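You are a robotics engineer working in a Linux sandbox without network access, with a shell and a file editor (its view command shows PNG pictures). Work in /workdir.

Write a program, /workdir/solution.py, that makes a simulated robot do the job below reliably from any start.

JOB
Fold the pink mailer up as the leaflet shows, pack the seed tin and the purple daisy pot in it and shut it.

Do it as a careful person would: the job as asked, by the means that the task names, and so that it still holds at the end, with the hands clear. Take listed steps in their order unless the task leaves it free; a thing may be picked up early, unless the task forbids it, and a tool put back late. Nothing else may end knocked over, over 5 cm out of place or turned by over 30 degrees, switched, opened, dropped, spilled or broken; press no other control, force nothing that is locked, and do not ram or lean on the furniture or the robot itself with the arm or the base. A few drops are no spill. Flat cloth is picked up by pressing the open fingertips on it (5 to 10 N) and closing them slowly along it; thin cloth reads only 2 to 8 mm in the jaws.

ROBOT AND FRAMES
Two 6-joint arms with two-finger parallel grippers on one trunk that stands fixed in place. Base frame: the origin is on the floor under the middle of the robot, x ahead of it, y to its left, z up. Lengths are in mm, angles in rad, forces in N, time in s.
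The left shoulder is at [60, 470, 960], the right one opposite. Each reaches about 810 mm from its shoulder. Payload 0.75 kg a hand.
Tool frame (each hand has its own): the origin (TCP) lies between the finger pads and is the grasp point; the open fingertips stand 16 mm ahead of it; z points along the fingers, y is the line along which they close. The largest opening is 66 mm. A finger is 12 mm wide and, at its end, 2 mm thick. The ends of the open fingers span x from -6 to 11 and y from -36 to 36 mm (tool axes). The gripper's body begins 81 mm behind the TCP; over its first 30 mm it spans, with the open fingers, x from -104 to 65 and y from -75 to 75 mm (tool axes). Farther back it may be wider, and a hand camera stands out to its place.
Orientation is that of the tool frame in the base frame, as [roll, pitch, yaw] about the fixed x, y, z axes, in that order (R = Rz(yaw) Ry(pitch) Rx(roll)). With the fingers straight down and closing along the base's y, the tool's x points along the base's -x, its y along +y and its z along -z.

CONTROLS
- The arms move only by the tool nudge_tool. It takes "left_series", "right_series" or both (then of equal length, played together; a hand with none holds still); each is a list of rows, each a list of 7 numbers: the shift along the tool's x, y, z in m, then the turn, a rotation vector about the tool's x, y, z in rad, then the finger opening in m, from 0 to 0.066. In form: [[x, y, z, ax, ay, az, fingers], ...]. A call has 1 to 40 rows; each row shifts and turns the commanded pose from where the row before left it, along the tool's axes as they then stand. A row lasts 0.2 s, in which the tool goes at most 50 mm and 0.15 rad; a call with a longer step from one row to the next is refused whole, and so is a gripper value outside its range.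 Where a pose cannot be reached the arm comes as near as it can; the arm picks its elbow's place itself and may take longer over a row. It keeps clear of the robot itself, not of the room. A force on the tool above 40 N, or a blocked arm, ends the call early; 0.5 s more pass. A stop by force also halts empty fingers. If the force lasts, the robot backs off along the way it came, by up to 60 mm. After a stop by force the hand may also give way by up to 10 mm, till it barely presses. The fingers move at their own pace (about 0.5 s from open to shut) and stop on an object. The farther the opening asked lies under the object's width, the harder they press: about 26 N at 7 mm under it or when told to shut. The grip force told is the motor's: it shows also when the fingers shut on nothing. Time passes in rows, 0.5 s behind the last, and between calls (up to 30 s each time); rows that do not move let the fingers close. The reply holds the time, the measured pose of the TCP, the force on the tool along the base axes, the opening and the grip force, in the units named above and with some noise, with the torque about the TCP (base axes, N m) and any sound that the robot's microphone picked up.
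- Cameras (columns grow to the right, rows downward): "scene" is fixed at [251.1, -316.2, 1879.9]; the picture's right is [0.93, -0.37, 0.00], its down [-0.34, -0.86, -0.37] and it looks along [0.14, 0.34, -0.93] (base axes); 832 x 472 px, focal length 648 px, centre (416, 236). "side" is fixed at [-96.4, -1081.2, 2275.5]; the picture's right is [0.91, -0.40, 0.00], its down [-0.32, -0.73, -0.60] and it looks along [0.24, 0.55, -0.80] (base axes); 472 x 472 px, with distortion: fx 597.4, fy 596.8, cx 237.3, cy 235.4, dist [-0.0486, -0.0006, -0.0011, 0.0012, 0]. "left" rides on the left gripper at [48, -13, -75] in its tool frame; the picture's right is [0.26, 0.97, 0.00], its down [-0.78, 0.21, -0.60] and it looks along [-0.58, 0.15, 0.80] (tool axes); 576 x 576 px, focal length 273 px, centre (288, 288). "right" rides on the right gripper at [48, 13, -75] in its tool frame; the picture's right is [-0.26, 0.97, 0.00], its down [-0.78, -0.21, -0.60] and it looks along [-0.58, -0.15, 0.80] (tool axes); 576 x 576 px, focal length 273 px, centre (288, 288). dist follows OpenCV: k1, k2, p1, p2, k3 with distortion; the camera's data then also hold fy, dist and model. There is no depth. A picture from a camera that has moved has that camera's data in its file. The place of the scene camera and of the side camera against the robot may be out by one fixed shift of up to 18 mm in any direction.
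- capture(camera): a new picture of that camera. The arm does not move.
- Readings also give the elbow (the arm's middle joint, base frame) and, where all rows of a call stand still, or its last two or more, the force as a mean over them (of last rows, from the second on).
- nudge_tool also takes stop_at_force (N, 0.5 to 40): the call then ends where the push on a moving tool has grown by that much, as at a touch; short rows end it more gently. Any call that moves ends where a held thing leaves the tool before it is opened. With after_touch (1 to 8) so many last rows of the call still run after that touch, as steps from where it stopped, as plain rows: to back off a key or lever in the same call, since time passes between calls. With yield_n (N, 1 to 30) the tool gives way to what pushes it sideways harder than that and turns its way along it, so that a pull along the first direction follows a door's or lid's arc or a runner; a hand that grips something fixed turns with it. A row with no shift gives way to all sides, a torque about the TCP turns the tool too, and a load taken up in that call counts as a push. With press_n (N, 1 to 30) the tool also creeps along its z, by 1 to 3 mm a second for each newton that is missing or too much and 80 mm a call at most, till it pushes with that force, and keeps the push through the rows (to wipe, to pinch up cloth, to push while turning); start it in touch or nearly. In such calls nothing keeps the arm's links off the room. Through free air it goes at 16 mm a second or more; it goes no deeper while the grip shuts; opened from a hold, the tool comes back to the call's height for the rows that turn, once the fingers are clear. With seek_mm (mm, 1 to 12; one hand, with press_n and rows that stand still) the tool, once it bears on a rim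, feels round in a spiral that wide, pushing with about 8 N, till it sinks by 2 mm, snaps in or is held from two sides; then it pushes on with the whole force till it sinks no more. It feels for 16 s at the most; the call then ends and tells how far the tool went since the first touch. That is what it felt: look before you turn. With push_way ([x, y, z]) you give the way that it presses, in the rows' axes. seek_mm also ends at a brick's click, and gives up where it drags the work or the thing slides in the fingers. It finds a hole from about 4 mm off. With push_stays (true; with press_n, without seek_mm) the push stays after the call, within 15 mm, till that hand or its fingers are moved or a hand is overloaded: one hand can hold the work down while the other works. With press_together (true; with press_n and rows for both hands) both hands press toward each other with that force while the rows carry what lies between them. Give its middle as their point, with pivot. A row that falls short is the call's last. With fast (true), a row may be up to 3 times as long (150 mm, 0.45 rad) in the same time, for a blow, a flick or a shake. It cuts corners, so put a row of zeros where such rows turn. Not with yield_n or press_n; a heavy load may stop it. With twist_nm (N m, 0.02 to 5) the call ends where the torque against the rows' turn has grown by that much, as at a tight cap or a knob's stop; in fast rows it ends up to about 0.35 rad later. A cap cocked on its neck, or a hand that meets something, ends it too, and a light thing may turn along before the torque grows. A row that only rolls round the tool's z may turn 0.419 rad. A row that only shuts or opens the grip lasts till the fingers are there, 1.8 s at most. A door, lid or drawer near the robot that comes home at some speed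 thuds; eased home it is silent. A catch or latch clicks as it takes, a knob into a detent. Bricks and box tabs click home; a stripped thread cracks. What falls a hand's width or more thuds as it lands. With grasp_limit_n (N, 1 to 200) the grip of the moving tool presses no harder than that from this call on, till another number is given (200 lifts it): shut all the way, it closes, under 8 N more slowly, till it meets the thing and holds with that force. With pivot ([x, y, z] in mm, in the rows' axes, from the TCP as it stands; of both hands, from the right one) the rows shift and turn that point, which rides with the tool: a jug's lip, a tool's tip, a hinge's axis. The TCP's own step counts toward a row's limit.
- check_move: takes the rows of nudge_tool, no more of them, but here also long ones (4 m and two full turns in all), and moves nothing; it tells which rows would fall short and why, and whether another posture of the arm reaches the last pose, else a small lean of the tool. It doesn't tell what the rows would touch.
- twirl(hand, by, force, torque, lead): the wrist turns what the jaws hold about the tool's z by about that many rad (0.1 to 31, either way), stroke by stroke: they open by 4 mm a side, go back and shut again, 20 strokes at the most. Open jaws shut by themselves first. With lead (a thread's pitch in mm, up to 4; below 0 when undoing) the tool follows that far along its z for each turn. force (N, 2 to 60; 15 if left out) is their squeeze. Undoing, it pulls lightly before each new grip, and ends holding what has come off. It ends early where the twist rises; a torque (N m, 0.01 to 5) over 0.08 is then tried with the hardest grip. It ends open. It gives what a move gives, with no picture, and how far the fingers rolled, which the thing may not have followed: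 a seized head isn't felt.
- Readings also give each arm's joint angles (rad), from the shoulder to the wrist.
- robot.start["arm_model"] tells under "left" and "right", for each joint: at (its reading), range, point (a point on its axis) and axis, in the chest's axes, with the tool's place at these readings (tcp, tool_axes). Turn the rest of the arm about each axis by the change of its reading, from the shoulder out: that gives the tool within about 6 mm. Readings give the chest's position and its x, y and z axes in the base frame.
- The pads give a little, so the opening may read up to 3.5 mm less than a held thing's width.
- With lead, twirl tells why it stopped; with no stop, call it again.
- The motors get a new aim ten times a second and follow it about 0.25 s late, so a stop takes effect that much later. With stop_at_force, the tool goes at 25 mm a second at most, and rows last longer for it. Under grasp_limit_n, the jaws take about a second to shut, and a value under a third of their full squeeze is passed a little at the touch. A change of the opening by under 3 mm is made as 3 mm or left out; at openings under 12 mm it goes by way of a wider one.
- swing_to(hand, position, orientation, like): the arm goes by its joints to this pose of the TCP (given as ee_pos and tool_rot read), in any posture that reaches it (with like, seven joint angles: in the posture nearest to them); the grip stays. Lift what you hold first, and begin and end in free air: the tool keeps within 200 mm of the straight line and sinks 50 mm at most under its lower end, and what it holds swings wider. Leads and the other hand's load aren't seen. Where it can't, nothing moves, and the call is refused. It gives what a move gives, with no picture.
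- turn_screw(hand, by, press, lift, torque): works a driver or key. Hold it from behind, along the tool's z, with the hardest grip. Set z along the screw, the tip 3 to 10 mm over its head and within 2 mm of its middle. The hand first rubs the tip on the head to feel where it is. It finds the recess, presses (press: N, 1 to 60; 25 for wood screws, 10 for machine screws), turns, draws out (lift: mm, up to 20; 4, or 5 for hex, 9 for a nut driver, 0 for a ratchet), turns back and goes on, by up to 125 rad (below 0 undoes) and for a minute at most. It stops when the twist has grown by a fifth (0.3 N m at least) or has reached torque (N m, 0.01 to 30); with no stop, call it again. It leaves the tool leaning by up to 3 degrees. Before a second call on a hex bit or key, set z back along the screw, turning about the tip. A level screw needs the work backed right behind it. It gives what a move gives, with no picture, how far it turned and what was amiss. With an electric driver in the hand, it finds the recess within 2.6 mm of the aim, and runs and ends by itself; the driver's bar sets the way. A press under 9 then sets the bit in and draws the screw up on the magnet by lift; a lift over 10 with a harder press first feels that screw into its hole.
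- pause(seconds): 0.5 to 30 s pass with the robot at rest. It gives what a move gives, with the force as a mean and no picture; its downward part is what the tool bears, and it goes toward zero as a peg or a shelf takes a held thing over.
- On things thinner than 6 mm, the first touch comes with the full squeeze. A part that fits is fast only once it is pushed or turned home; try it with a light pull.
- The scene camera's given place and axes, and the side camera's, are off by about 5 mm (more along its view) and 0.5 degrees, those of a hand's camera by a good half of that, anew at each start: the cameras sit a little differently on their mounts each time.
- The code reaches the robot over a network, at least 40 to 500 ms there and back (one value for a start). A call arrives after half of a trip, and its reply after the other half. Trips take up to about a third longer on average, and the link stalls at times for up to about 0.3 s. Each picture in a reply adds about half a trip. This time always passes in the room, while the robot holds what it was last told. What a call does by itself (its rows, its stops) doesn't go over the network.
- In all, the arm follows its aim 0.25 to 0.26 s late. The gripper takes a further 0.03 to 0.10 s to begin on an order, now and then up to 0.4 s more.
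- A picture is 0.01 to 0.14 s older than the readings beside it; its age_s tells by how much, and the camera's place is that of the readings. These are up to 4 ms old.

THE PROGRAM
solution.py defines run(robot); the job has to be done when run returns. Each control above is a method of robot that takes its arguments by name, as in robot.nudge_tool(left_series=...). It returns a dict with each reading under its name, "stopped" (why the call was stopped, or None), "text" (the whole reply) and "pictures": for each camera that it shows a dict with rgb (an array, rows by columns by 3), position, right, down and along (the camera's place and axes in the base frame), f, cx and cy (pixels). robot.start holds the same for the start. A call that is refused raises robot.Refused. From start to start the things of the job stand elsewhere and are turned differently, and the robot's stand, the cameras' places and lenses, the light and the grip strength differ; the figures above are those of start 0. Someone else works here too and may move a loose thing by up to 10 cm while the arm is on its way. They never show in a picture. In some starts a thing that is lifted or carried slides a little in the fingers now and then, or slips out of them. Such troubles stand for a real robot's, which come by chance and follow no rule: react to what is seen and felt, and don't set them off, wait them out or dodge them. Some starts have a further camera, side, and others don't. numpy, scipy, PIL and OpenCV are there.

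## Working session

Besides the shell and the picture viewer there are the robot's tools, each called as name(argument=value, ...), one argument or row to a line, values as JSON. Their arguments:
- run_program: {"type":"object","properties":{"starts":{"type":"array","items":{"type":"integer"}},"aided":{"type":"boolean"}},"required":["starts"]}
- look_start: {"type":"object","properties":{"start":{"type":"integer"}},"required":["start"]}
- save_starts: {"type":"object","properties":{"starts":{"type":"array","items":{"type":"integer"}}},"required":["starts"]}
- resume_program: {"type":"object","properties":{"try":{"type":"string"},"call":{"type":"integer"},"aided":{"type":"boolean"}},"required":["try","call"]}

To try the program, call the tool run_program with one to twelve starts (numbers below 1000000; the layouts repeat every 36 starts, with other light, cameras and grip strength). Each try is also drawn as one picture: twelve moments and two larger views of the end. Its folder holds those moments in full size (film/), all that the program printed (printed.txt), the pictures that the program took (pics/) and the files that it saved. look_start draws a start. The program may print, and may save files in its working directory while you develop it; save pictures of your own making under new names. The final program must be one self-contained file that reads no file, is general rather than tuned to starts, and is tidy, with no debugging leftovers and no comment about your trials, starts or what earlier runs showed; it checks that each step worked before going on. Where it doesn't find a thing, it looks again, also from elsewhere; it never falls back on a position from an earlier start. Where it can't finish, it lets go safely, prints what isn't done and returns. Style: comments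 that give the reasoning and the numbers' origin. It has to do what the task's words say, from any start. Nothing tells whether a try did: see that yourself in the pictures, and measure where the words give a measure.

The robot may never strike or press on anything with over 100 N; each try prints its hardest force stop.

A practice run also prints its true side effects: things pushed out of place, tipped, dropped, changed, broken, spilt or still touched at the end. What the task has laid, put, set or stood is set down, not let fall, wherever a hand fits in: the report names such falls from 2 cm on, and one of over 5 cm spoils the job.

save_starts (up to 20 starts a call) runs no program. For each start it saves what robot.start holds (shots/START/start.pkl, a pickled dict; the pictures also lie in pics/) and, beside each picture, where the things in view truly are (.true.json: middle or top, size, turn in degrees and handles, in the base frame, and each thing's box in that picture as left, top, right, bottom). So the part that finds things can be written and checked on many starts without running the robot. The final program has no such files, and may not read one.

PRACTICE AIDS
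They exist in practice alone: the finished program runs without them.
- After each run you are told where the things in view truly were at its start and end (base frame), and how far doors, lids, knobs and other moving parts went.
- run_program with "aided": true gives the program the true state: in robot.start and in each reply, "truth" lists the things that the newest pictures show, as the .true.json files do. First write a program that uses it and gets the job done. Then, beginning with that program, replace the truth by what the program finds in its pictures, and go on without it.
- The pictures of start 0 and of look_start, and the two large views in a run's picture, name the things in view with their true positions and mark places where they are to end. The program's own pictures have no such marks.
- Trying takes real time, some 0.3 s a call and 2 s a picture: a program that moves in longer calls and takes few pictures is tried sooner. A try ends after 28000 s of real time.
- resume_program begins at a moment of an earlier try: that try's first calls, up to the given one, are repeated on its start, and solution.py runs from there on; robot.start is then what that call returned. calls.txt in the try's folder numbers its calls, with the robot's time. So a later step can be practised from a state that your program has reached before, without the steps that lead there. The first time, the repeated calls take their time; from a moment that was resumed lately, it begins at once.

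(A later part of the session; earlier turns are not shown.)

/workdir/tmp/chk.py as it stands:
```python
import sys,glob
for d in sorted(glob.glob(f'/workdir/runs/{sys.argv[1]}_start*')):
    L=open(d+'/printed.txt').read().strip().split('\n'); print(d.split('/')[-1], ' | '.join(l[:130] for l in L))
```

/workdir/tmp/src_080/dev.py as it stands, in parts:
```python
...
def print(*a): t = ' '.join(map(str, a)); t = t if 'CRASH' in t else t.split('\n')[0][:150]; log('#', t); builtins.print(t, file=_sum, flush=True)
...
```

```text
truly, parts that move: pink mailer left back ear turns from 90 (shut) to 0 (open) degrees: 0 at the start, -18.8 to 172 on the way, 89.6 at the end; pink mailer left lid wing turns from 90 (shut) to 0 (open) degrees: 0 at the start, -4 to 172 on the way, 93.4 at the end; pink mailer left outer wall turns from 90 (shut) to 0 (open) degrees: -0 at the start, -0.2 to 90.7 on the way, 89.6 at the end; pink mailer back wall turns from 90 (shut) to 0 (open) degrees: -0 at the start, -0 to 150.3 on the way, 91.2 at the end; pink mailer left wall top turns from 90 (shut) to 0 (open) degrees: 0 at the start, 0 to 95.1 on the way, 93.2 at the end; pink mailer right inner wall turns from 90 (shut) to 0 (open) degrees: 0 at the start, 0 to 109.3 on the way, 86.3 at the end; pink mailer lid turns from 90 (shut) to 0 (open) degrees: -0 at the start, -9.1 to 91.4 on the way, 91.3 at the end; pink mailer left inner wall turns from 90 (shut) to 0 (open) degrees: 0 at the start, 0 to 109.5 on the way, 86.1 at the end
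The mailer is folded, packed and shut.

start 1041: the program ran to its end; ended at 1191 s after 664 calls; force stops 0; side effects: none; picture: runs/081_start1041/film.png
truly, at the start (base frame, mm): pink mailer middle [398.0, 203.0, 741.0], turned -88.0 degrees; seed tin middle [549.0, -132.0, 749.0], turned 6.0 degrees; pink mailer inside top [402.0, 203.0, 743.0], turned -88.0 degrees; purple daisy pot middle [509.0, -26.0, 758.0], turned 112.0 degrees; pink mailer front wall middle [312.0, 201.0, 741.0], turned to 0.0 degrees (shut 90.0, open 0.0); pink mailer left front ear middle [310.0, 305.0, 741.0], turned to -0.0 degrees (shut 90.0, open 0.0); pink mailer left outer wall middle [395.0, 319.0, 741.0], turned to -0.0 degrees (shut 90.0, open 0.0); pink mailer right front ear middle [316.0, 97.0, 741.0], turned to -0.0 degrees (shut 90.0, open 0.0); pink mailer back wall middle [485.0, 205.0, 741.0], turned to -0.0 degrees (shut 90.0, open 0.0); pink mailer right outer wall middle [401.0, 87.0, 741.0], turned to -0.0 degrees (shut 90.0, open 0.0); pink mailer left wall top middle [394.0, 355.0, 741.0], turned to 0.0 degrees (shut 90.0, open 0.0); pink mailer left back ear middle [481.0, 309.0, 741.0], turned to 0.0 degrees (shut 90.0, open 0.0); pink mailer right wall top middle [402.0, 51.0, 741.0], turned to 0.0 degrees (shut 90.0, open 0.0); pink mailer right back ear middle [486.0, 102.0, 741.0], turned to 0.0 degrees (shut 90.0, open 0.0); pink mailer left inner wall middle [393.0, 390.0, 741.0], turned to 0.0 degrees (shut 90.0, open 0.0); pink mailer right inner wall middle [403.0, 16.0, 741.0], turned to 0.0 degrees (shut 90.0, open 0.0)
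truly, at the end (base frame, mm): pink mailer middle [393.0, 16.0, 741.0], turned -92.0 degrees; seed tin middle [391.0, 3.0, 752.0], turned -6.0 degrees; pink mailer inside top [397.0, 16.0, 743.0], turned -92.0 degrees; purple daisy pot middle [414.0, 47.0, 761.0], turned 119.0 degrees; pink mailer right wall top middle [391.0, -64.0, 806.0], turned to 93.2 degrees (shut 90.0, open 0.0); pink mailer left wall top middle [395.0, 96.0, 806.0], turned to 93.3 degrees (shut 90.0, open 0.0); pink mailer right outer wall middle [391.0, -67.0, 774.0], turned to 89.6 degrees (shut 90.0, open 0.0); pink mailer right back ear middle [420.0, -65.0, 772.0], turned to 89.9 degrees (shut 90.0, open 0.0); pink mailer right lid wing middle [392.0, -55.0, 780.0], turned to 92.0 degrees (shut 90.0, open 0.0); pink mailer right inner wall middle [391.0, -60.0, 774.0], turned to 86.1 degrees (shut 90.0, open 0.0); pink mailer left outer wall middle [396.0, 100.0, 774.0], turned to 89.6 degrees (shut 90.0, open 0.0); pink mailer right front ear middle [360.0, -63.0, 773.0], turned to 89.9 degrees (shut 90.0, open 0.0); pink mailer left lid wing middle [396.0, 86.0, 780.0], turned to 94.5 degrees (shut 90.0, open 0.0); pink mailer left back ear middle [425.0, 95.0, 772.0], turned to 89.6 degrees (shut 90.0, open 0.0); pink mailer left inner wall middle [395.0, 93.0, 774.0], turned to 86.0 degrees (shut 90.0, open 0.0); pink mailer left front ear middle [365.0, 97.0, 773.0], turned to 89.9 degrees (shut 90.0, open 0.0)
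truly, parts that move: pink mailer front wall turns from 90 (shut) to 0 (open) degrees: 0 at the start, 0 to 143.1 on the way, 89.2 at the end; pink mailer left front ear turns from 90 (shut) to 0 (open) degrees: -0 at the start, -10.6 to 172 on the way, 89.9 at the end; pink mailer left outer wall turns from 90 (shut) to 0 (open) degrees: -0 at the start, -0 to 90.7 on the way, 89.6 at the end; pink mailer right front ear turns from 90 (shut) to 0 (open) degrees: -0 at the start, -11.2 to 172 on the way, 89.9 at the end; pink mailer back wall turns from 90 (shut) to 0 (open) degrees: -0 at the start, -0 to 149.2 on the way, 91.2 at the end; pink mailer right outer wall turns from 90 (shut) to 0 (open) degrees: -0 at the start, -0.4 to 90.7 on the way, 89.6 at the end; pink mailer left wall top turns from 90 (shut) to 0 (open) degrees: 0 at the start, 0 to 94.8 on the way, 93.3 at the end; pink mailer left back ear turns from 90 (shut) to 0 (open) degrees: 0 at the start, -15.9 to 172 on the way, 89.6 at the end
The mailer is folded, packed and shut.
```

```bash
cd /workdir; python3 tmp/chk.py 081 | cut -c1-170; ls runs/081_start1017/film | tr '\n' ' '; tail -130 runs/081_start1008/calls.txt | awk '{printf "%s ", substr($4,1,1)}'; echo; python3 - <<'EOF'
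import cv2,glob,numpy as np
F=sorted(glob.glob('/workdir/runs/081_start1017/film/*.png')); print(len(F))
a=[cv2.resize(cv2.imread(f),(560,318)) for f in F[9:12]]
G=sorted(glob.glob('/workdir/runs/081_start1008/film/*.png')); b=[cv2.resize(cv2.imread(f),(560,318)) for f in G[9:12]]
cv2.imwrite('/workdir/tmp/v.png',np.vstack([np.hstack(a),np.hstack(b)]))
EOF
```

```text
081_start1008 Not done: could not pack the seed tin, nor do what comes after it.
081_start1011 The mailer is folded, packed and shut.
081_start1014 The mailer is folded, packed and shut.
081_start1017 The mailer is folded, packed and shut.
081_start1020 The mailer is folded, packed and shut.
081_start1023 The mailer is folded, packed and shut.
081_start1026 trying again to move the purple daisy pot aside: the purple daisy pot is not in the jaws | The mailer is folded, packed and shut.
081_start1029 The mailer is folded, packed and shut.
081_start1032 The mailer is folded, packed and shut.
081_start1035 The mailer is folded, packed and shut.
081_start1038 The mailer is folded, packed and shut.
081_start1041 The mailer is folded, packed and shut.
00_0s.png 01_112s.png 02_206s.png 03_454s.png 04_549s.png 05_692s.png 06_786s.png 07_824s.png 08_904s.png 09_988s.png 10_1048s.png 11_1113s.png n n n n n n n n n n n n n n c c c n n n n c n n n n n n n n n n n n n c c c n n n n c n n n n n n n n n n n n n c c c n n n c n n n n n n n n n n n n n n n c c c n n n c n n n n n n n n n n n n n n n c c c n n n n c n n n n n n n n n n n n n n n c n n n c c c 
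12
```

View /workdir/tmp/v.png

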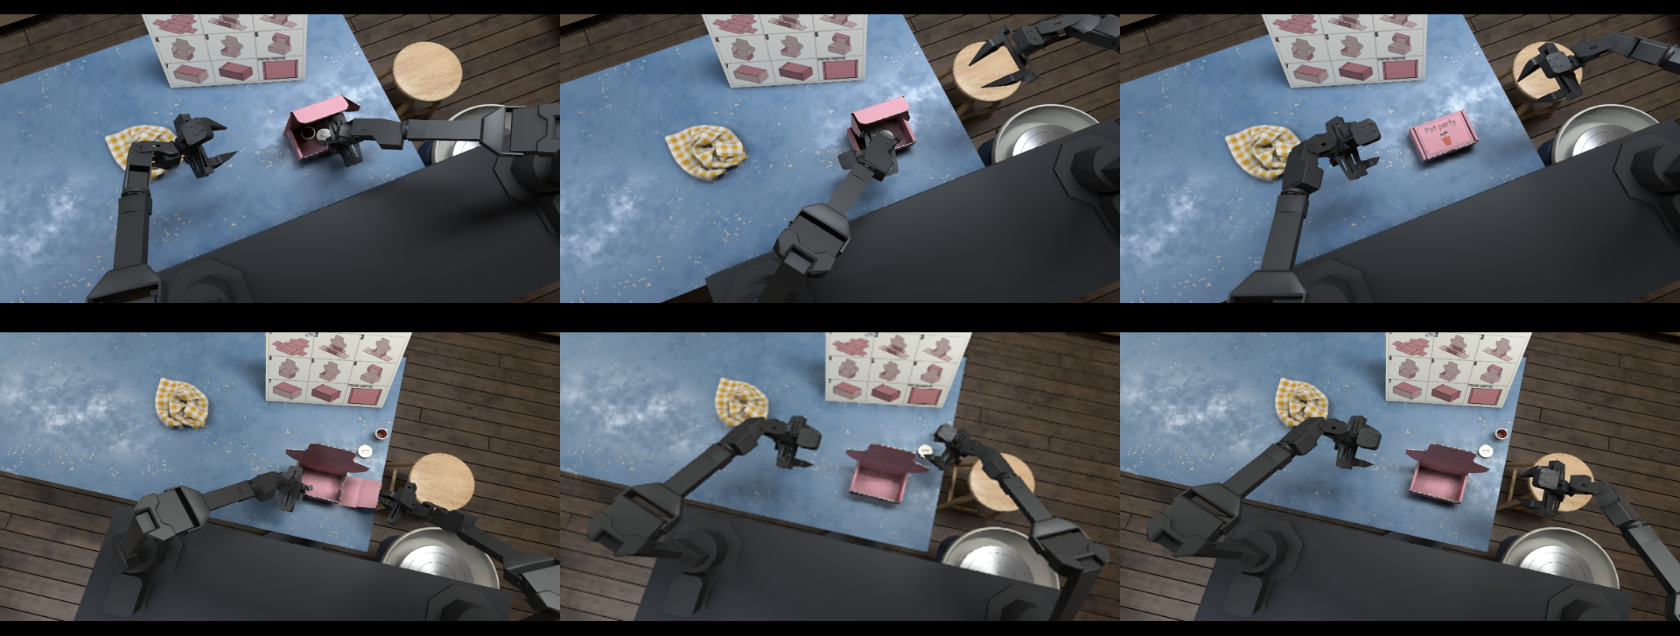

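```bash
cd /workdir && wc -l src/*.py && cat src/5_job.py
```

```text
   154 src/1_kin.py
    67 src/2_model.py
   398 src/3_arm.py
   505 src/4_see.py
   970 src/5_job.py
   166 src/dev.py
    68 src/fake.py
  2328 total


# ---------------------------------------------------------------- the job

PAD = vec(2.5, 0, 0)            # between the finger pads
# Where the middle of the mailer's floor is brought. Flat, its lid must stay short of the
# leaflet; later, the hands need room between its front wall and the robot's platform.
FLAT_PLACE, WORK_PLACE = vec(315, 30), vec(391, 20)
TIN, POT = 'seed tin', 'purple daisy pot'
# Diameter and height; then the fingertips' height on it, the hand's dip and heading and the
# place in the box. These keep the hand off the walls and the raised lid, and the wings' way free.
THINGS = {TIN: (50, 18, 7, 79, 0, (-5, -19)), POT: (42, 36, 21, 66, 20, (19, 26))}
SIDE_U = 6.0                    # where along a side wall the fingers work
TIGHT = -9                      # the least gap there can be: the balls that stand for hand and card are that much too large


class Unfinished(Exception):
    """A part of the job failed however often it was tried."""


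class NoGrasp(Trouble):
    """No grasp of a thing keeps the hand clear of the rest."""


def viewing(hand, point, azimuth, dip, roll, distance):
    """The hand placed so that its camera sees this point beside the fingers."""
    sight = pointing(azimuth, dip, roll)
    axes = sight @ turn((0, np.radians(20), 0))
    camera = CAMERA_ON_HAND * (1, SIDE[hand], 1)
    return Goal(point - distance * sight[:, 2] + axes @ (TIP - camera), axes, TIP, OPEN)


def wing_grip(hand, back, lid, wing, skew, at, width=None, down=0.0):
    """The jaws across a lid wing, the fingers pointing at its crease and `skew` degrees toward the back wall."""
    Q, t = panel_poses({'back': back, 'lid': lid, hand + ' wing': wing})[hand + ' wing']
    return Goal(Q @ sided(hand, *at, 0) + t, Q @ sided_axes(hand, -90 - skew, 0, -90), PAD, width, -down * UP)


def wall_jaws(hand, dip, lean=0.2):
    """Tool axes for jaws across the side wall, with the big camera housing away from the
    lid, and which finger is then the inner one."""
    fingers, up = sided(hand, lean, -cos(dip), -sin(dip)), sided(hand, 0, -sin(dip), cos(dip))
    axes = axes_of(fingers, up)
    return (axes, 1) if axes[0, 0] > 0 else (axes_of(fingers, -up), -1)


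def on_ridge(hand, along, force, width=14):
    """How the upper fingertip bears on a finished side wall. The lower one meets the
    wall's outside first, which keeps the upper one out of the way of the lid's wing."""
    axes, pad = wall_jaws(hand, 30, 0.1)
    return sided(hand, along, 76.5, 67), axes, force, pad_tip(pad, width), width, sided(hand, 0, 26, 9)


class Job:
    def __init__(self, robot):
        self.arms = Arms(robot)
        self.eyes = Eyes(robot, self.arms)
        self.angles = self.eyes.angles
        self.arms.obstacles = self.obstacles
        self.move, self.travel, self.settle = self.arms.move, self.arms.travel, self.arms.settle
        self.holding = dict.fromkeys(SIDE)      # what each hand holds, how it opens and its way off
        self.things = {}                        # where the things stand that are not packed yet
        self.load = None                        # the thing in the right hand, and the way that it has come
        self.place, self.leeway = None, 1       # where the mailer should lie for the present step
        self.done = set()

    # ------------------------------------------------------------ looking and holding

    def obstacles(self, but=None):
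        """The raised card and the things, as balls in the base frame."""
        shape = Shape(self.eyes.state())
        card = np.vstack([COARSE[name] @ Q.T + t for name, Q, t in zip(NAMES, shape.turns, shape.shifts)])
        return np.vstack([np.c_[card, np.full(len(card), 6.0)][card[:, 2] > TABLE + 8], [(0, 0, 0, 0)],
                          *[(*place, TABLE + THINGS[name][1] / 2, 25) for name, place in self.things.items() if name != but]])

    def on_table(self, place):
        """A place on the table in the mailer's frame."""
        return self.arms.from_base(vec(*place, TABLE), np.eye(3))[0]

    def back_off(self, hand, distance, width=None):
        """Opens the jaws and draws the hand back along its fingers."""
        if width is not None:
            self.move({hand: Goal(width=width, push=(0, 0, 0))}, rest=2)
        p, R = self.arms.aim(hand)
        self.move({hand: Goal(p - distance * R[:, 2], tip=np.zeros(3), push=(0, 0, 0))})

    def release(self, hand):
        if self.holding[hand]:
            (_, width, way_off), self.holding[hand] = self.holding[hand], None
            opening = [Goal(width=width), Goal(), Goal()] if width else []
            self.move({hand: [Goal(push=(0, 0, 0)), *opening, *[Goal(self.arms.aimed_tip(hand) + step) for step in way_off]]})

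    def stand_by(self, hand, high=False):
        """The hand waits beside the mailer, with all of it in its camera's view."""
        point, dip = (vec(20, 0, 120), 20) if high else (vec(0, 0, 30), 35)
        goal = viewing(hand, point, -90 * SIDE[hand] - self.eyes.state()[2], dip, 0, 360)
        if np.linalg.norm(self.arms.aimed_tip(hand) - goal.point) > 20:
            self.travel(hand, goal)
        self.arms.resync(hand)

    def look(self, *unsure, high=False, moved=4, free=False):
        """The hands that hold nothing stand by (with `free`, both), and the mailer is measured. `unsure`
        names the creases that may have changed much, `moved` how far (mm) it may have shifted."""
        hands = [hand for hand in SIDE if free or not self.holding[hand]]
        for hand in hands:
            self.release(hand)
        for hand in hands:
            self.stand_by(hand, high)
        if not self.eyes.look(hands, unsure, moved):
            raise Trouble('the mailer is not in sight, or not in any shape that it should have')
        for name, place in self.things.items():
            seen = self.eyes.find_thing(name, self.eyes.views)
            if seen is not None and 12 < np.linalg.norm(seen - place) < 120:
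                self.things[name] = seen

    def look_for(self, name):
        """While no camera shows the thing, the right hand looks down from one place after another.
        Returns its place, and its heading if it is the pot and lies on its side."""
        last = self.things.get(name, (470, -170))
        for spot in (None, last, (560, -240), (380, -220), (540, -40), self.arms.origin[:2], (330, -80), (480, 160)):
            for dip, roll, distance in ((66, 0, 300), (58, 0, 380), (66, -90, 380)) if spot is not None else ():
                goal = viewing(RIGHT, self.on_table(spot), 50 - self.eyes.state()[2], dip, roll, distance)
                try:
                    if self.arms.gap(goal.point, goal.axes) > 25:
                        self.travel(RIGHT, goal)
                        break
                except Trouble:
                    continue
            place = self.eyes.find_thing(name)
            if place is not None:
                return place, None
            fallen = name == POT and self.eyes.find_fallen_pot()
            if fallen:
                return fallen
        raise Trouble(f'the {name} is not in sight')

    def locate(self, name):
        """Finds a thing. A pot that has slipped and fallen over is stood up, unless it lies in the box."""
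        for _ in range(5):
            self.things[name], heading = self.look_for(name)
            if heading is None or self.packed(name):
                return
            self.stand_pot_up(self.things[name], heading)
        raise Trouble(f'the {name} will not stand')

    def holds(self, hand, what):
        return bool(self.holding[hand]) and self.holding[hand][0] == what

    def let_go(self, *unsure, high=False):
        if any(self.holding.values()):
            self.look(*unsure, high=high, moved=8, free=True)

    def bear_down(self, hand, what, point, axes, force, tip=TIP, width=OPEN, above=(0, 0, 30)):
        self.travel(hand, Goal(point + above, axes, tip, width), [Goal(point)])
        self.move({hand: Goal(point + 6 * UP)}, free=True)
        self.settle(hand, within=1.5)
        self.holding[hand] = (what, None, [6 * UP, vec(*above)])
        self.move({hand: [Goal(point), Goal(push=-force * UP)]}, step=3)

    def press(self, hand, what, point, *how, high=False):
        """Holds the mailer down with the fingertips, and looks where that has left it."""
        if self.holds(hand, what):
            return
        self.let_go(high=high)
        self.bear_down(hand, what, point, *how)
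        self.look(high=high)
        if np.linalg.norm((self.arms.tip(hand) - point)[:2]) > 15:
            raise Trouble('the mailer is not where the hand took hold')

    def hold_side(self, hand):
        """On the flat side wall, clear of the ears' swing. It takes more force, as it acts through a crease."""
        self.press(hand, 'side', sided(hand, -10, 142, 5), sided_axes(hand, -90, 38), 26, HEEL)

    def hold_floor(self, hand):
        """Between the standing walls, the hand leaning away from the lid."""
        self.press(hand, 'floor', sided(hand, -8, 22, 5), pointing(180, 98), 20, TIP, 46, (-12, 0, 85))

    def hold_ridge(self, hand):
        self.press(hand, 'ridge', *on_ridge(hand, -5, 16), high=True)
        if self.arms.tip(hand)[2] < 60:
            raise Trouble('the finger has missed the side wall')

    def hold_front(self, hand, place=None):
        """Pinches the front wall, sets it upright, draws the mailer to a place if one is given, and bears down.
        The hand leans out to make room for the other one, but stands steeply between the lid's wings once these are bent."""
        if self.holds(hand, 'front') and place is None:
            return
        self.let_go('front')
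        across, dip = (17, 82) if self.angles['tuck'] > 30 else (40, 65)
        now, upright = (on_panel('front', {'front': a}, -99, across * SIDE[hand]) for a in (self.angles['front'], 89))
        axes = sided_axes(hand, -90, dip, 180)
        way_off = [-42 * axes[:, 2], -42 * axes[:, 2] - vec(45 if dip > 70 else 4, 0, 0)]
        self.travel(hand, Goal(now + way_off[1], axes, PAD, 50 if self.angles['front'] < 85 else 30), [Goal(upright)])
        self.holding[hand] = ('front', 30 if dip > 70 else 36, way_off)
        self.move({hand: [Goal(now + way_off[0]), Goal(now)]}, free=True)
        self.move({hand: Goal(upright, width=8)}, step=3)
        self.pinch(hand, 'front wall')
        self.angles['front'] = 90
        if place is not None:
            self.arms.reframe(vec(*place, TABLE), np.eye(3))
            self.move({hand: Goal(upright, axes)}, step=5)
        self.move({hand: Goal(push=-16 * UP)})
        self.look('front', moved=10, high=self.angles['tuck'] > 30)

    def pinch(self, hand, what):
        """One layer of card reads about 2 mm in the shut jaws."""
        self.move({hand: Goal(width=0)}, rest=3)
        if not 0.9 < self.arms.arm[hand].opening < 3.5:
            raise Trouble(f'the {what} is not in the jaws')

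    def grip(self, hand, what, goal, then, distance=55):
        """Slides the open jaws over a panel along the fingers, and shuts them."""
        self.travel(hand, Goal(goal.point - distance * goal.axes[:, 2], goal.axes, goal.tip, goal.width), [goal, *then])
        self.move({hand: goal}, free=True)
        self.pinch(hand, what)

    def recover(self):
        """A thing still in the jaws is put back. Both hands let go and draw back, the holding
        one last, and everything is measured anew."""
        if self.load:
            (name, trail), self.load = self.load, None
            with suppress(Trouble):
                self.check_held(name)
                self.move({RIGHT: [*trail[:0:-1], Goal(trail[0].point + 7 * UP, trail[0].axes)]})
                self.set_down(name, trail[0].point, 65 * UP)
        for hand in sorted(SIDE, key=lambda hand: bool(self.holding[hand])):
            at_mailer = any((abs(self.arms.tip(hand)) < room).all() for room in ((240, 230, 60), (240, 140, 240)))
            try:
                if self.holding[hand]:
                    self.release(hand)
                elif at_mailer or self.arms.clearance(hand) < 15:
                    width = min(OPEN, self.arms.arm[hand].opening + 14)
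                    self.move({hand: Goal(width=width, push=(0, 0, 0))}, rest=2, grasp_limit_n=200)
                    self.back_off(hand, 65)
            except Trouble:
                self.move({hand: Goal(self.arms.aimed_tip(hand) + 40 * UP, push=(0, 0, 0))})
        if 'survey' in self.done:
            self.look(*CREASES, moved=100)

    def until(self, what, done, step, *arguments, tries=6):
        """Repeats a step till its result is seen or felt."""
        lost = False
        for attempt in range(tries):
            try:
                if lost:
                    self.recover()
                    lost = False
                if not done():
                    self.clear_the_way()
                    self.put_in_place(1.6 if attempt else 1)
                    step(*arguments)
                if done():
                    return
            except Trouble as trouble:
                print(f'trying again to {what}: {trouble}')
                lost = True
        raise Unfinished(what)

    # ------------------------------------------------------------ getting ready

    def survey(self):
        """Finds the blank, calibrates both arms and the scene camera on it, and maps the table."""
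        eyes, arms = self.eyes, self.arms
        eyes.sightings, eyes.touches, eyes.scene = [], [], None
        for azimuth in (90, 60, 115):
            for hand, s in SIDE.items():
                self.travel(hand, viewing(hand, self.on_table((400, 30 * s)), -azimuth * s - eyes.state()[2], 50, 0, 500))
                arms.resync(hand)
            if eyes.find_blank():
                break
        else:
            raise Trouble('the mailer is not in sight')
        for hand, s in SIDE.items():
            away = Goal(arms.aimed_tip(hand), arms.aim(hand)[1], TIP)
            for azimuth, dip, roll in ((90, 48, 0), (50, 62, -90), (15, 70, 180), (75, 45, 180), (100, 55, -90), (70, 62, 0)):
                # Where the blank lies far from this arm, the hand looks at it from nearer its shoulder.
                for nearer in (0, 80, 160):
                    point = vec(50, 0, 0) + nearer * arms.axes.T @ unit((shoulder(hand) - arms.origin) * (1, 1, 0))
                    goal = viewing(hand, point, -azimuth * s - eyes.state()[2], dip, roll * s, 330)
                    try:
                        if arms.gap(goal.point, goal.axes) > 25:
                            self.travel(hand, goal)
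                            eyes.sight(hand)
                            break
                    except Trouble:
                        continue
            self.travel(hand, away)
        eyes.finish_survey()
< truncated lines 298-710 >
...*chain, high=True)

    def stand_back(self):
        """Folding the ears has pushed the back wall outward. If it leans by ten degrees, its
        ears' corners rise so far that the side wall cannot close over them."""
        self.swing_lid((88, 0, -14), (94, 2, -14), (96, 8, -3), (91, 2, -3), (87, 0, -3))

    def lean_lid(self):
        """Bends the lid back a little, out of the way of the hand that packs."""
        self.swing_lid((90, -8, -3), (90, -22, -3), (90, -34, -3), (89, -20, -3), (89, -8, -3))
        self.done.add('lean')

    def fold_side(self, hand):
        """Stands the outer wall up and rolls the inner wall over the ears, down into its slots."""
        holder, s = OTHER[hand], SIDE[hand]
        if not self.side_stands(holder):
            self.stand_back()
        self.eyes.locked.update(name for name in CREASES if name.endswith('ear'))
        self.hold_front(holder)
        chain = [f'{hand} {part}' for part in ('outer', 'top', 'inner')]

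        def under(a):
            """The shut fingers under the flap's end, which they raise to this angle."""
            axes, pad = wall_jaws(hand, 38)
            slant, depth = max(a, 60), np.interp(a, [60, 88], [34, 50])
            return Goal(sided(hand, SIDE_U, 83.4 + 135.5 * cos(a) - depth * cos(slant) + 3 * sin(slant),
                              1.4 + 135.5 * sin(a) - depth * sin(slant) - 3 * cos(slant)),
                        axes @ yawed(-s * np.radians(np.interp(a, [24, 88], [102, 80]))), pad_tip(pad, 0), 0)

        def on_inner(outer, top, inner, along, dip, off=2.0, clear=0, roll=0):
            """One finger on the inner wall; the other, once the jaws open, stands `clear` of the upright outer wall."""
            axes, pad = wall_jaws(hand, dip)
            point = on_panel(chain[2], dict(zip(chain, (outer, top, inner))), SIDE_U, (155.1 + along) * s, -off)
            width = 0 if roll else (85.3 + clear - s * point[1]) / sin(dip)
            return Goal(point, axes @ yawed(-s * np.radians(roll)), pad_tip(pad, width), width)

        def on_outer(a, off=2.0):
            """A wall that has sprung open again: one finger behind its ridge, the other over the inner wall."""
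            (axes, pad), width = wall_jaws(hand, np.interp(a, [60, 89], [68, 72])), np.interp(a, [70, 89], [OPEN, 52])
            point = on_panel(chain[0], {chain[0]: a}, SIDE_U, 148.2 * s, -off) + 14 * axes[:, 2]
            return Goal(point, axes, pad_tip(-pad, width), width)

        over = [on_inner(*x) for x in ((91, 15, 8, 13, 44, 4.5, 0, 70), (91, 35, 8, 13, 56, 4.5, 0, 45),
                                       (91, 55, 8, 13, 68, 3.5, 0, 20), (91, 70, 8, 14, 74, 3, 10),
                                       (91, 82, 10, 16, 76, 2.4, 12), (91, 80, 30, 22, 82, 2.4, 11))]
        down = [on_inner(*x) for x in ((91, 80, 50, 33, 88, 2, 6), (90, 82, 58, 46, 90, 2, 1), (90, 84, 64, 58, 90))]
        # The finger rises as it pushes the inner wall home, which eases the tabs over the floor.
        home = [on_inner(90, *x, 90, 1.4) for x in ((82, 78, 57), (76, 91, 54), (68, 105, 51), (64, 117, 48))]
        outer, top, inner = (self.angles[name] for name in chain)
        if top + inner > 60:
            first, way = on_outer(outer, 7), [on_outer(a) for a in np.linspace(outer, 89, 5)]
            self.travel(hand, Goal(first.point - 50 * first.axes[:, 2], first.axes, first.tip, first.width), way + down + home)
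            self.move({hand: [first, *way]}, step=8)
        else:
            way = [under(a) for a in (24, 30, 36, 44, 52, 60, 68, 76, 82, 88)]
            self.travel(hand, Goal(sided(hand, SIDE_U, 240, 35), way[0].axes, way[0].tip, 0), way + over + down + home)
            self.move({hand: Goal(sided(hand, SIDE_U, 232, 14))}, free=True)
            self.settle(hand)
            # The holding hand tips the mailer about its far edge, which lifts the flap off the table.
            grip, axes = self.arms.aimed_tip(holder), self.arms.aim(holder)[1]
            edge, tipped = sided(holder, 0, 83.4, 0), turn((s * np.radians(10), 0, 0))
            self.move({holder: Goal(edge + tipped @ (grip - edge), tipped @ axes, push=(0, 0, 0))}, step=6)
            self.move({hand: [Goal(sided(hand, SIDE_U, 203, 14)), way[0]]}, step=8)
            self.move({holder: [Goal(grip, axes), Goal(push=-14 * UP)], hand: way[1:3]}, step=6)
            self.angles.update(zip(chain, (27, 10, 9)))
            self.eyes.look([], chain, 6)
            self.move({hand: way[3:]})
            self.move({hand: over}, step=6)
        self.move({hand: down}, step=6)
        self.arms.clicks = 0
        self.move({hand: home}, step=3)
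        for grip in (10, 13, 13):
            if self.arms.clicks < 2:
                # Squeezed home, then lightly pinched, the inner wall is drawn down into its slots by the sliding fingers.
                if grip > 10:
                    self.move({hand: Goal(width=14)}, rest=2)
                    self.move({hand: Goal((*self.arms.tip(hand)[:2], 25))}, step=8)
                self.move({hand: Goal(width=0, tip=TIP)}, rest=3, grasp_limit_n=200)
                self.move({hand: [Goal(push=-2 * grip * UP), Goal(self.arms.aimed_tip(hand) - 6 * UP)]},
                          step=2, rest=2, grasp_limit_n=grip)
                self.move({hand: Goal(self.arms.tip(hand) - 2 * UP, push=(0, 0, 0))})
        self.move({hand: Goal(width=24, tip=TIP)}, rest=3, grasp_limit_n=200)
        self.back_off(hand, 85)
        if self.arms.clicks >= 2:
            self.done.add(chain[2])
        self.angles.update(zip(chain, SIDE_WALL_SHAPES[-1]))
        self.angles.update({f'{hand} front ear': 90, f'{hand} back ear': 90})
        self.look(*chain, 'back')

    def latch_side(self, hand):
        """A wall that stands but has not clicked rests on its tabs; a push on its ridge sends them home."""
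        self.arms.clicks = 0
        for along in (0, 25, -25):
            if not self.arms.clicks:
                self.bear_down(hand, 'ridge', *on_ridge(hand, along, 26))
                self.release(hand)
        self.done.add(hand + ' inner')
        self.look()

    def side_stands(self, hand):
        """Once its tabs are home a wall is upright; the cameras may then still read it as leaning by some degrees."""
        return self.angles[hand + ' outer'] > (72 if hand + ' inner' in self.done else 82)

    # ------------------------------------------------------------ packing and shutting

    def fetch_out(self, name):
        """Parks a thing that has got too near the box to be packed from there. Where the hand
        does not fit in at all, the box is first drawn aside by more than half the hand's width."""
        try:
            self.park(name, TIGHT)
        except NoGrasp:
            self.hold_front(LEFT, WORK_PLACE + (0, 130))
            self.park(name, TIGHT)

    def pack(self, name):
        """The thing is carried round the lid's wing and in over the side wall."""
        _, _, low, dip, heading, place = THINGS[name]
        end, axes = vec(*place, CARD + low), pointing(heading, dip, 180)
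        self.let_go()
        try:
            self.locate(name)
            if self.packed(name):
                del self.things[name]
                return
            way = self.pick(name, [(dip, 180, 10, -50)], lambda point, _: [
                Goal(point + 46 * UP), Goal((point[0], min(point[1], -235), 46 + low)), Goal((-30, -225, 46 + low), axes),
                Goal((-30, -190, 80 + low)), Goal((-30, end[1], 80 + low)), Goal(end + (-8, 0, 76)), Goal(end)])
        except NoGrasp:
            return self.fetch_out(name)
        self.carry(name, way[:2])
        if not self.eyes.look([LEFT], (), 15):
            raise Trouble('the box is not where it was')
        self.carry(name, way[2:-1])
        self.set_down(name, end, vec(-12, 0, 95))
        del self.things[name]
        self.look()

    def bend_tuck(self):
        self.hold_ridge(RIGHT)

        def at(tuck, lid=-6, width=None):
            Q, t = panel_poses({'back': 90, 'lid': lid, 'tuck': tuck})['tuck']
            return Goal(Q @ vec(262, 57, 0) + t, Q @ pointing(-112, 0, -90), PAD, width)

        now = self.angles['tuck']
        way = [at(a) for a in (*np.arange(now, 130, 15), 138, 120, 105, 90, 75)]
        self.grip(LEFT, 'tuck flap', at(now, self.angles['lid'] + self.angles['back'] - 90, 50), way, 45)
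        self.move({LEFT: way})
        self.back_off(LEFT, 55, 36)
        self.angles.update({'tuck': 68, 'lid': -7})
        self.look('tuck', 'lid', high=True)

    def bend_wing(self, hand):
        """The lid gives way to a push, so the wing is first rolled round in loose jaws."""
        self.hold_ridge(OTHER[hand])
        wing = hand + ' wing'

        def at(a, width=None, back=0):
            Q, t = panel_poses({**self.angles, wing: a})[wing]
            fingers = Q @ sided(hand, -sin(14), -cos(14), 0)
            axes = min((axes_of(fingers, k * Q[:, 2]) for k in (1, -1)), key=lambda R: R[2, 0])
            return Goal(Q @ sided(hand, 172, 92, 0) + t - back * fingers, axes, TIP, width)

        now = self.angles[wing]
        way = [at(a) for a in (*np.linspace(now, 106, 9), 93, 80, 66, 53)]
        self.travel(hand, at(now, 40, 60), way)
        self.move({hand: at(now, 40)}, free=True)
        self.move({hand: Goal(width=6)}, rest=2)
        self.move({hand: way})
        self.back_off(hand, 55, 30)
        self.angles[wing] = 45
        self.look(wing, 'lid', high=True)

    def fold_wing(self, hand):
        """This pushes sideways high up, and would tip the box over a finger on its ridge."""
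        self.hold_front(OTHER[hand])
        self.squeeze(hand, hand + ' wing', 155, 33)
        self.look(hand + ' wing', 'lid', high=True)

    def shut_lid(self, hand=RIGHT):
        """The open jaws straddle the corner of lid and tuck. They hold the tuck bent in so far
        that it passes inside the front wall, which takes 108 degrees, and carry the lid down."""
        self.hold_ridge(OTHER[hand])
        s = SIDE[hand]

        def straddle(lid, tuck, along, dip, gap=0, force=0):
            ahead, across = vec(cos(dip), 0, -sin(dip)), vec(sin(dip), 0, cos(dip))
            axes, pad = axes_of(cos(28) * ahead - vec(0, s * sin(28), 0), across), -1
            if axes[1, 0] * s < 0:
                axes, pad = axes @ yawed(np.pi), 1
            angles = {'back': 90, 'lid': lid, 'tuck': tuck}
            point = on_panel('tuck', angles, 223.7 + along, 24 * s, -3)
            top = np.array([on_panel('lid', angles, u, 0, -2.5) for u in range(225, 170, -2)]) - point
            width = min(OPEN, (top[top @ ahead <= max(0, top[0] @ ahead)] @ across).max() + gap)
            return Goal(point, axes, pad_tip(pad, width), width, -force * vec(cos(lid), 0, sin(lid)))

        now, tuck = self.angles['lid'] + self.angles['back'] - 90, self.angles['tuck']
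        way = [straddle(*x) for x in ((now, tuck, 30, 80, 14), (now + 2, 100, 30, 80, 14), (now + 4, 126, 30, 80, 10))]
        way += [straddle(lid, np.interp(lid, [57, 72], [132, 118]), np.interp(lid, [10, 57, 72], [28, 22, 16]),
                         np.interp(lid, [10, 72], [80, 64]), 0, 1.5)
                for lid in (10, 22, 34, 46, 57, 65, 72) if lid > now + 4]
        last = way[-1]
        upper_finger = pad_tip(-np.sign(last.tip[1]), 52)
        press = [Goal(on_panel('lid', {'back': 90, 'lid': lid}, 203, 24 * s, -3), last.axes, upper_finger, 52, -force * UP)
                 for lid, force in ((72, 1), (80, 2), (86, 3), (90, 4), (90, 10))]
        self.travel(hand, Goal(way[0].point + 30 * UP, way[0].axes, way[0].tip, way[0].width), way + press)
        self.settle(hand)
        self.move({hand: way}, step=8)
        self.move({hand: press[0]}, step=5)
        self.release(OTHER[hand])
        self.move({hand: press[1:]}, step=5, rest=2)
        self.move({hand: [Goal(push=(0, 0, 0)), Goal(press[-1].point + 60 * UP)]})
        self.angles.update({'lid': 90, 'tuck': 89})
        self.look('lid', 'tuck', free=True)

    # ------------------------------------------------------------ all of it

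    def plan(self):
        """Each part of the job in the leaflet's order: its name, the test that it is done, and the step that does it."""
        angles, done = self.angles, self.done
        yield 'find the mailer', lambda: 'survey' in done, self.survey
        for name in THINGS:
            yield f'find the {name}', lambda: name in self.things, self.locate, name
        for name in sorted(THINGS, key=lambda name: -self.things[name][0]):
            yield f'move the {name} aside', lambda: self.parked(name), self.park, name, TIGHT
        self.place, self.leeway = FLAT_PLACE, 1.5
        yield 'prise up a lid wing', lambda: angles['left wing'] > 24, self.prise_wing
        yield 'raise the back wall', lambda: angles['back'] > 26, self.raise_back
        self.place, self.leeway = WORK_PLACE, 1
        yield 'bend the front wall', lambda: angles['front'] > 16, self.bend_front
        yield 'fold the back wall', lambda: angles['back'] > 74, self.overfold_back
        yield 'fold the front wall', lambda: angles['front'] > 64, self.overfold_front
        self.leeway = 1.25
        for hand in SIDE:
            for wall in ('back', 'front'):
                ear = f'{hand} {wall} ear'
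                yield f'fold the {ear}', lambda: ear in done and angles[ear] > 80, self.fold_ear, hand, wall
        self.leeway = 1.6
        for hand in SIDE:
            yield f'fold the {hand} side wall', lambda: self.side_stands(hand), self.fold_side, hand
            yield f'latch the {hand} side wall', lambda: hand + ' inner' in done, self.latch_side, hand
            chain = [f'{hand} {part}' for part in ('outer', 'top', 'inner')]
            self.eyes.locked.update(chain)
            angles.update(zip(chain, SIDE_WALL_SHAPES[-1]))
            yield 'lean the lid back', lambda: 'lean' in done, self.lean_lid
        self.eyes.locked.update(('front', 'back'))
        angles.update(front=90, back=90)
        for name in THINGS:
            yield f'pack the {name}', lambda: name not in self.things, self.pack, name
        yield 'bend the tuck flap', lambda: angles['tuck'] > 55, self.bend_tuck
        for hand in SIDE:
            yield f'bend the {hand} lid wing', lambda: angles[hand + ' wing'] > 35, self.bend_wing, hand
        for hand in SIDE:
            yield f'fold the {hand} lid wing', lambda: angles[hand + ' wing'] > 84, self.fold_wing, hand
        yield 'shut the lid', lambda: angles['lid'] + angles['back'] > 176, self.shut_lid


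def run(robot):
    job = Job(robot)
    try:
        for part in job.plan():
            job.until(*part)
    except Unfinished as what:
        print(f'Not done: could not {what}, nor do what comes after it.')
        try:
            job.recover()
        except Trouble as trouble:
            print(f'The hands may not be clear: {trouble}')
    else:
        print('The mailer is folded, packed and shut.')
```

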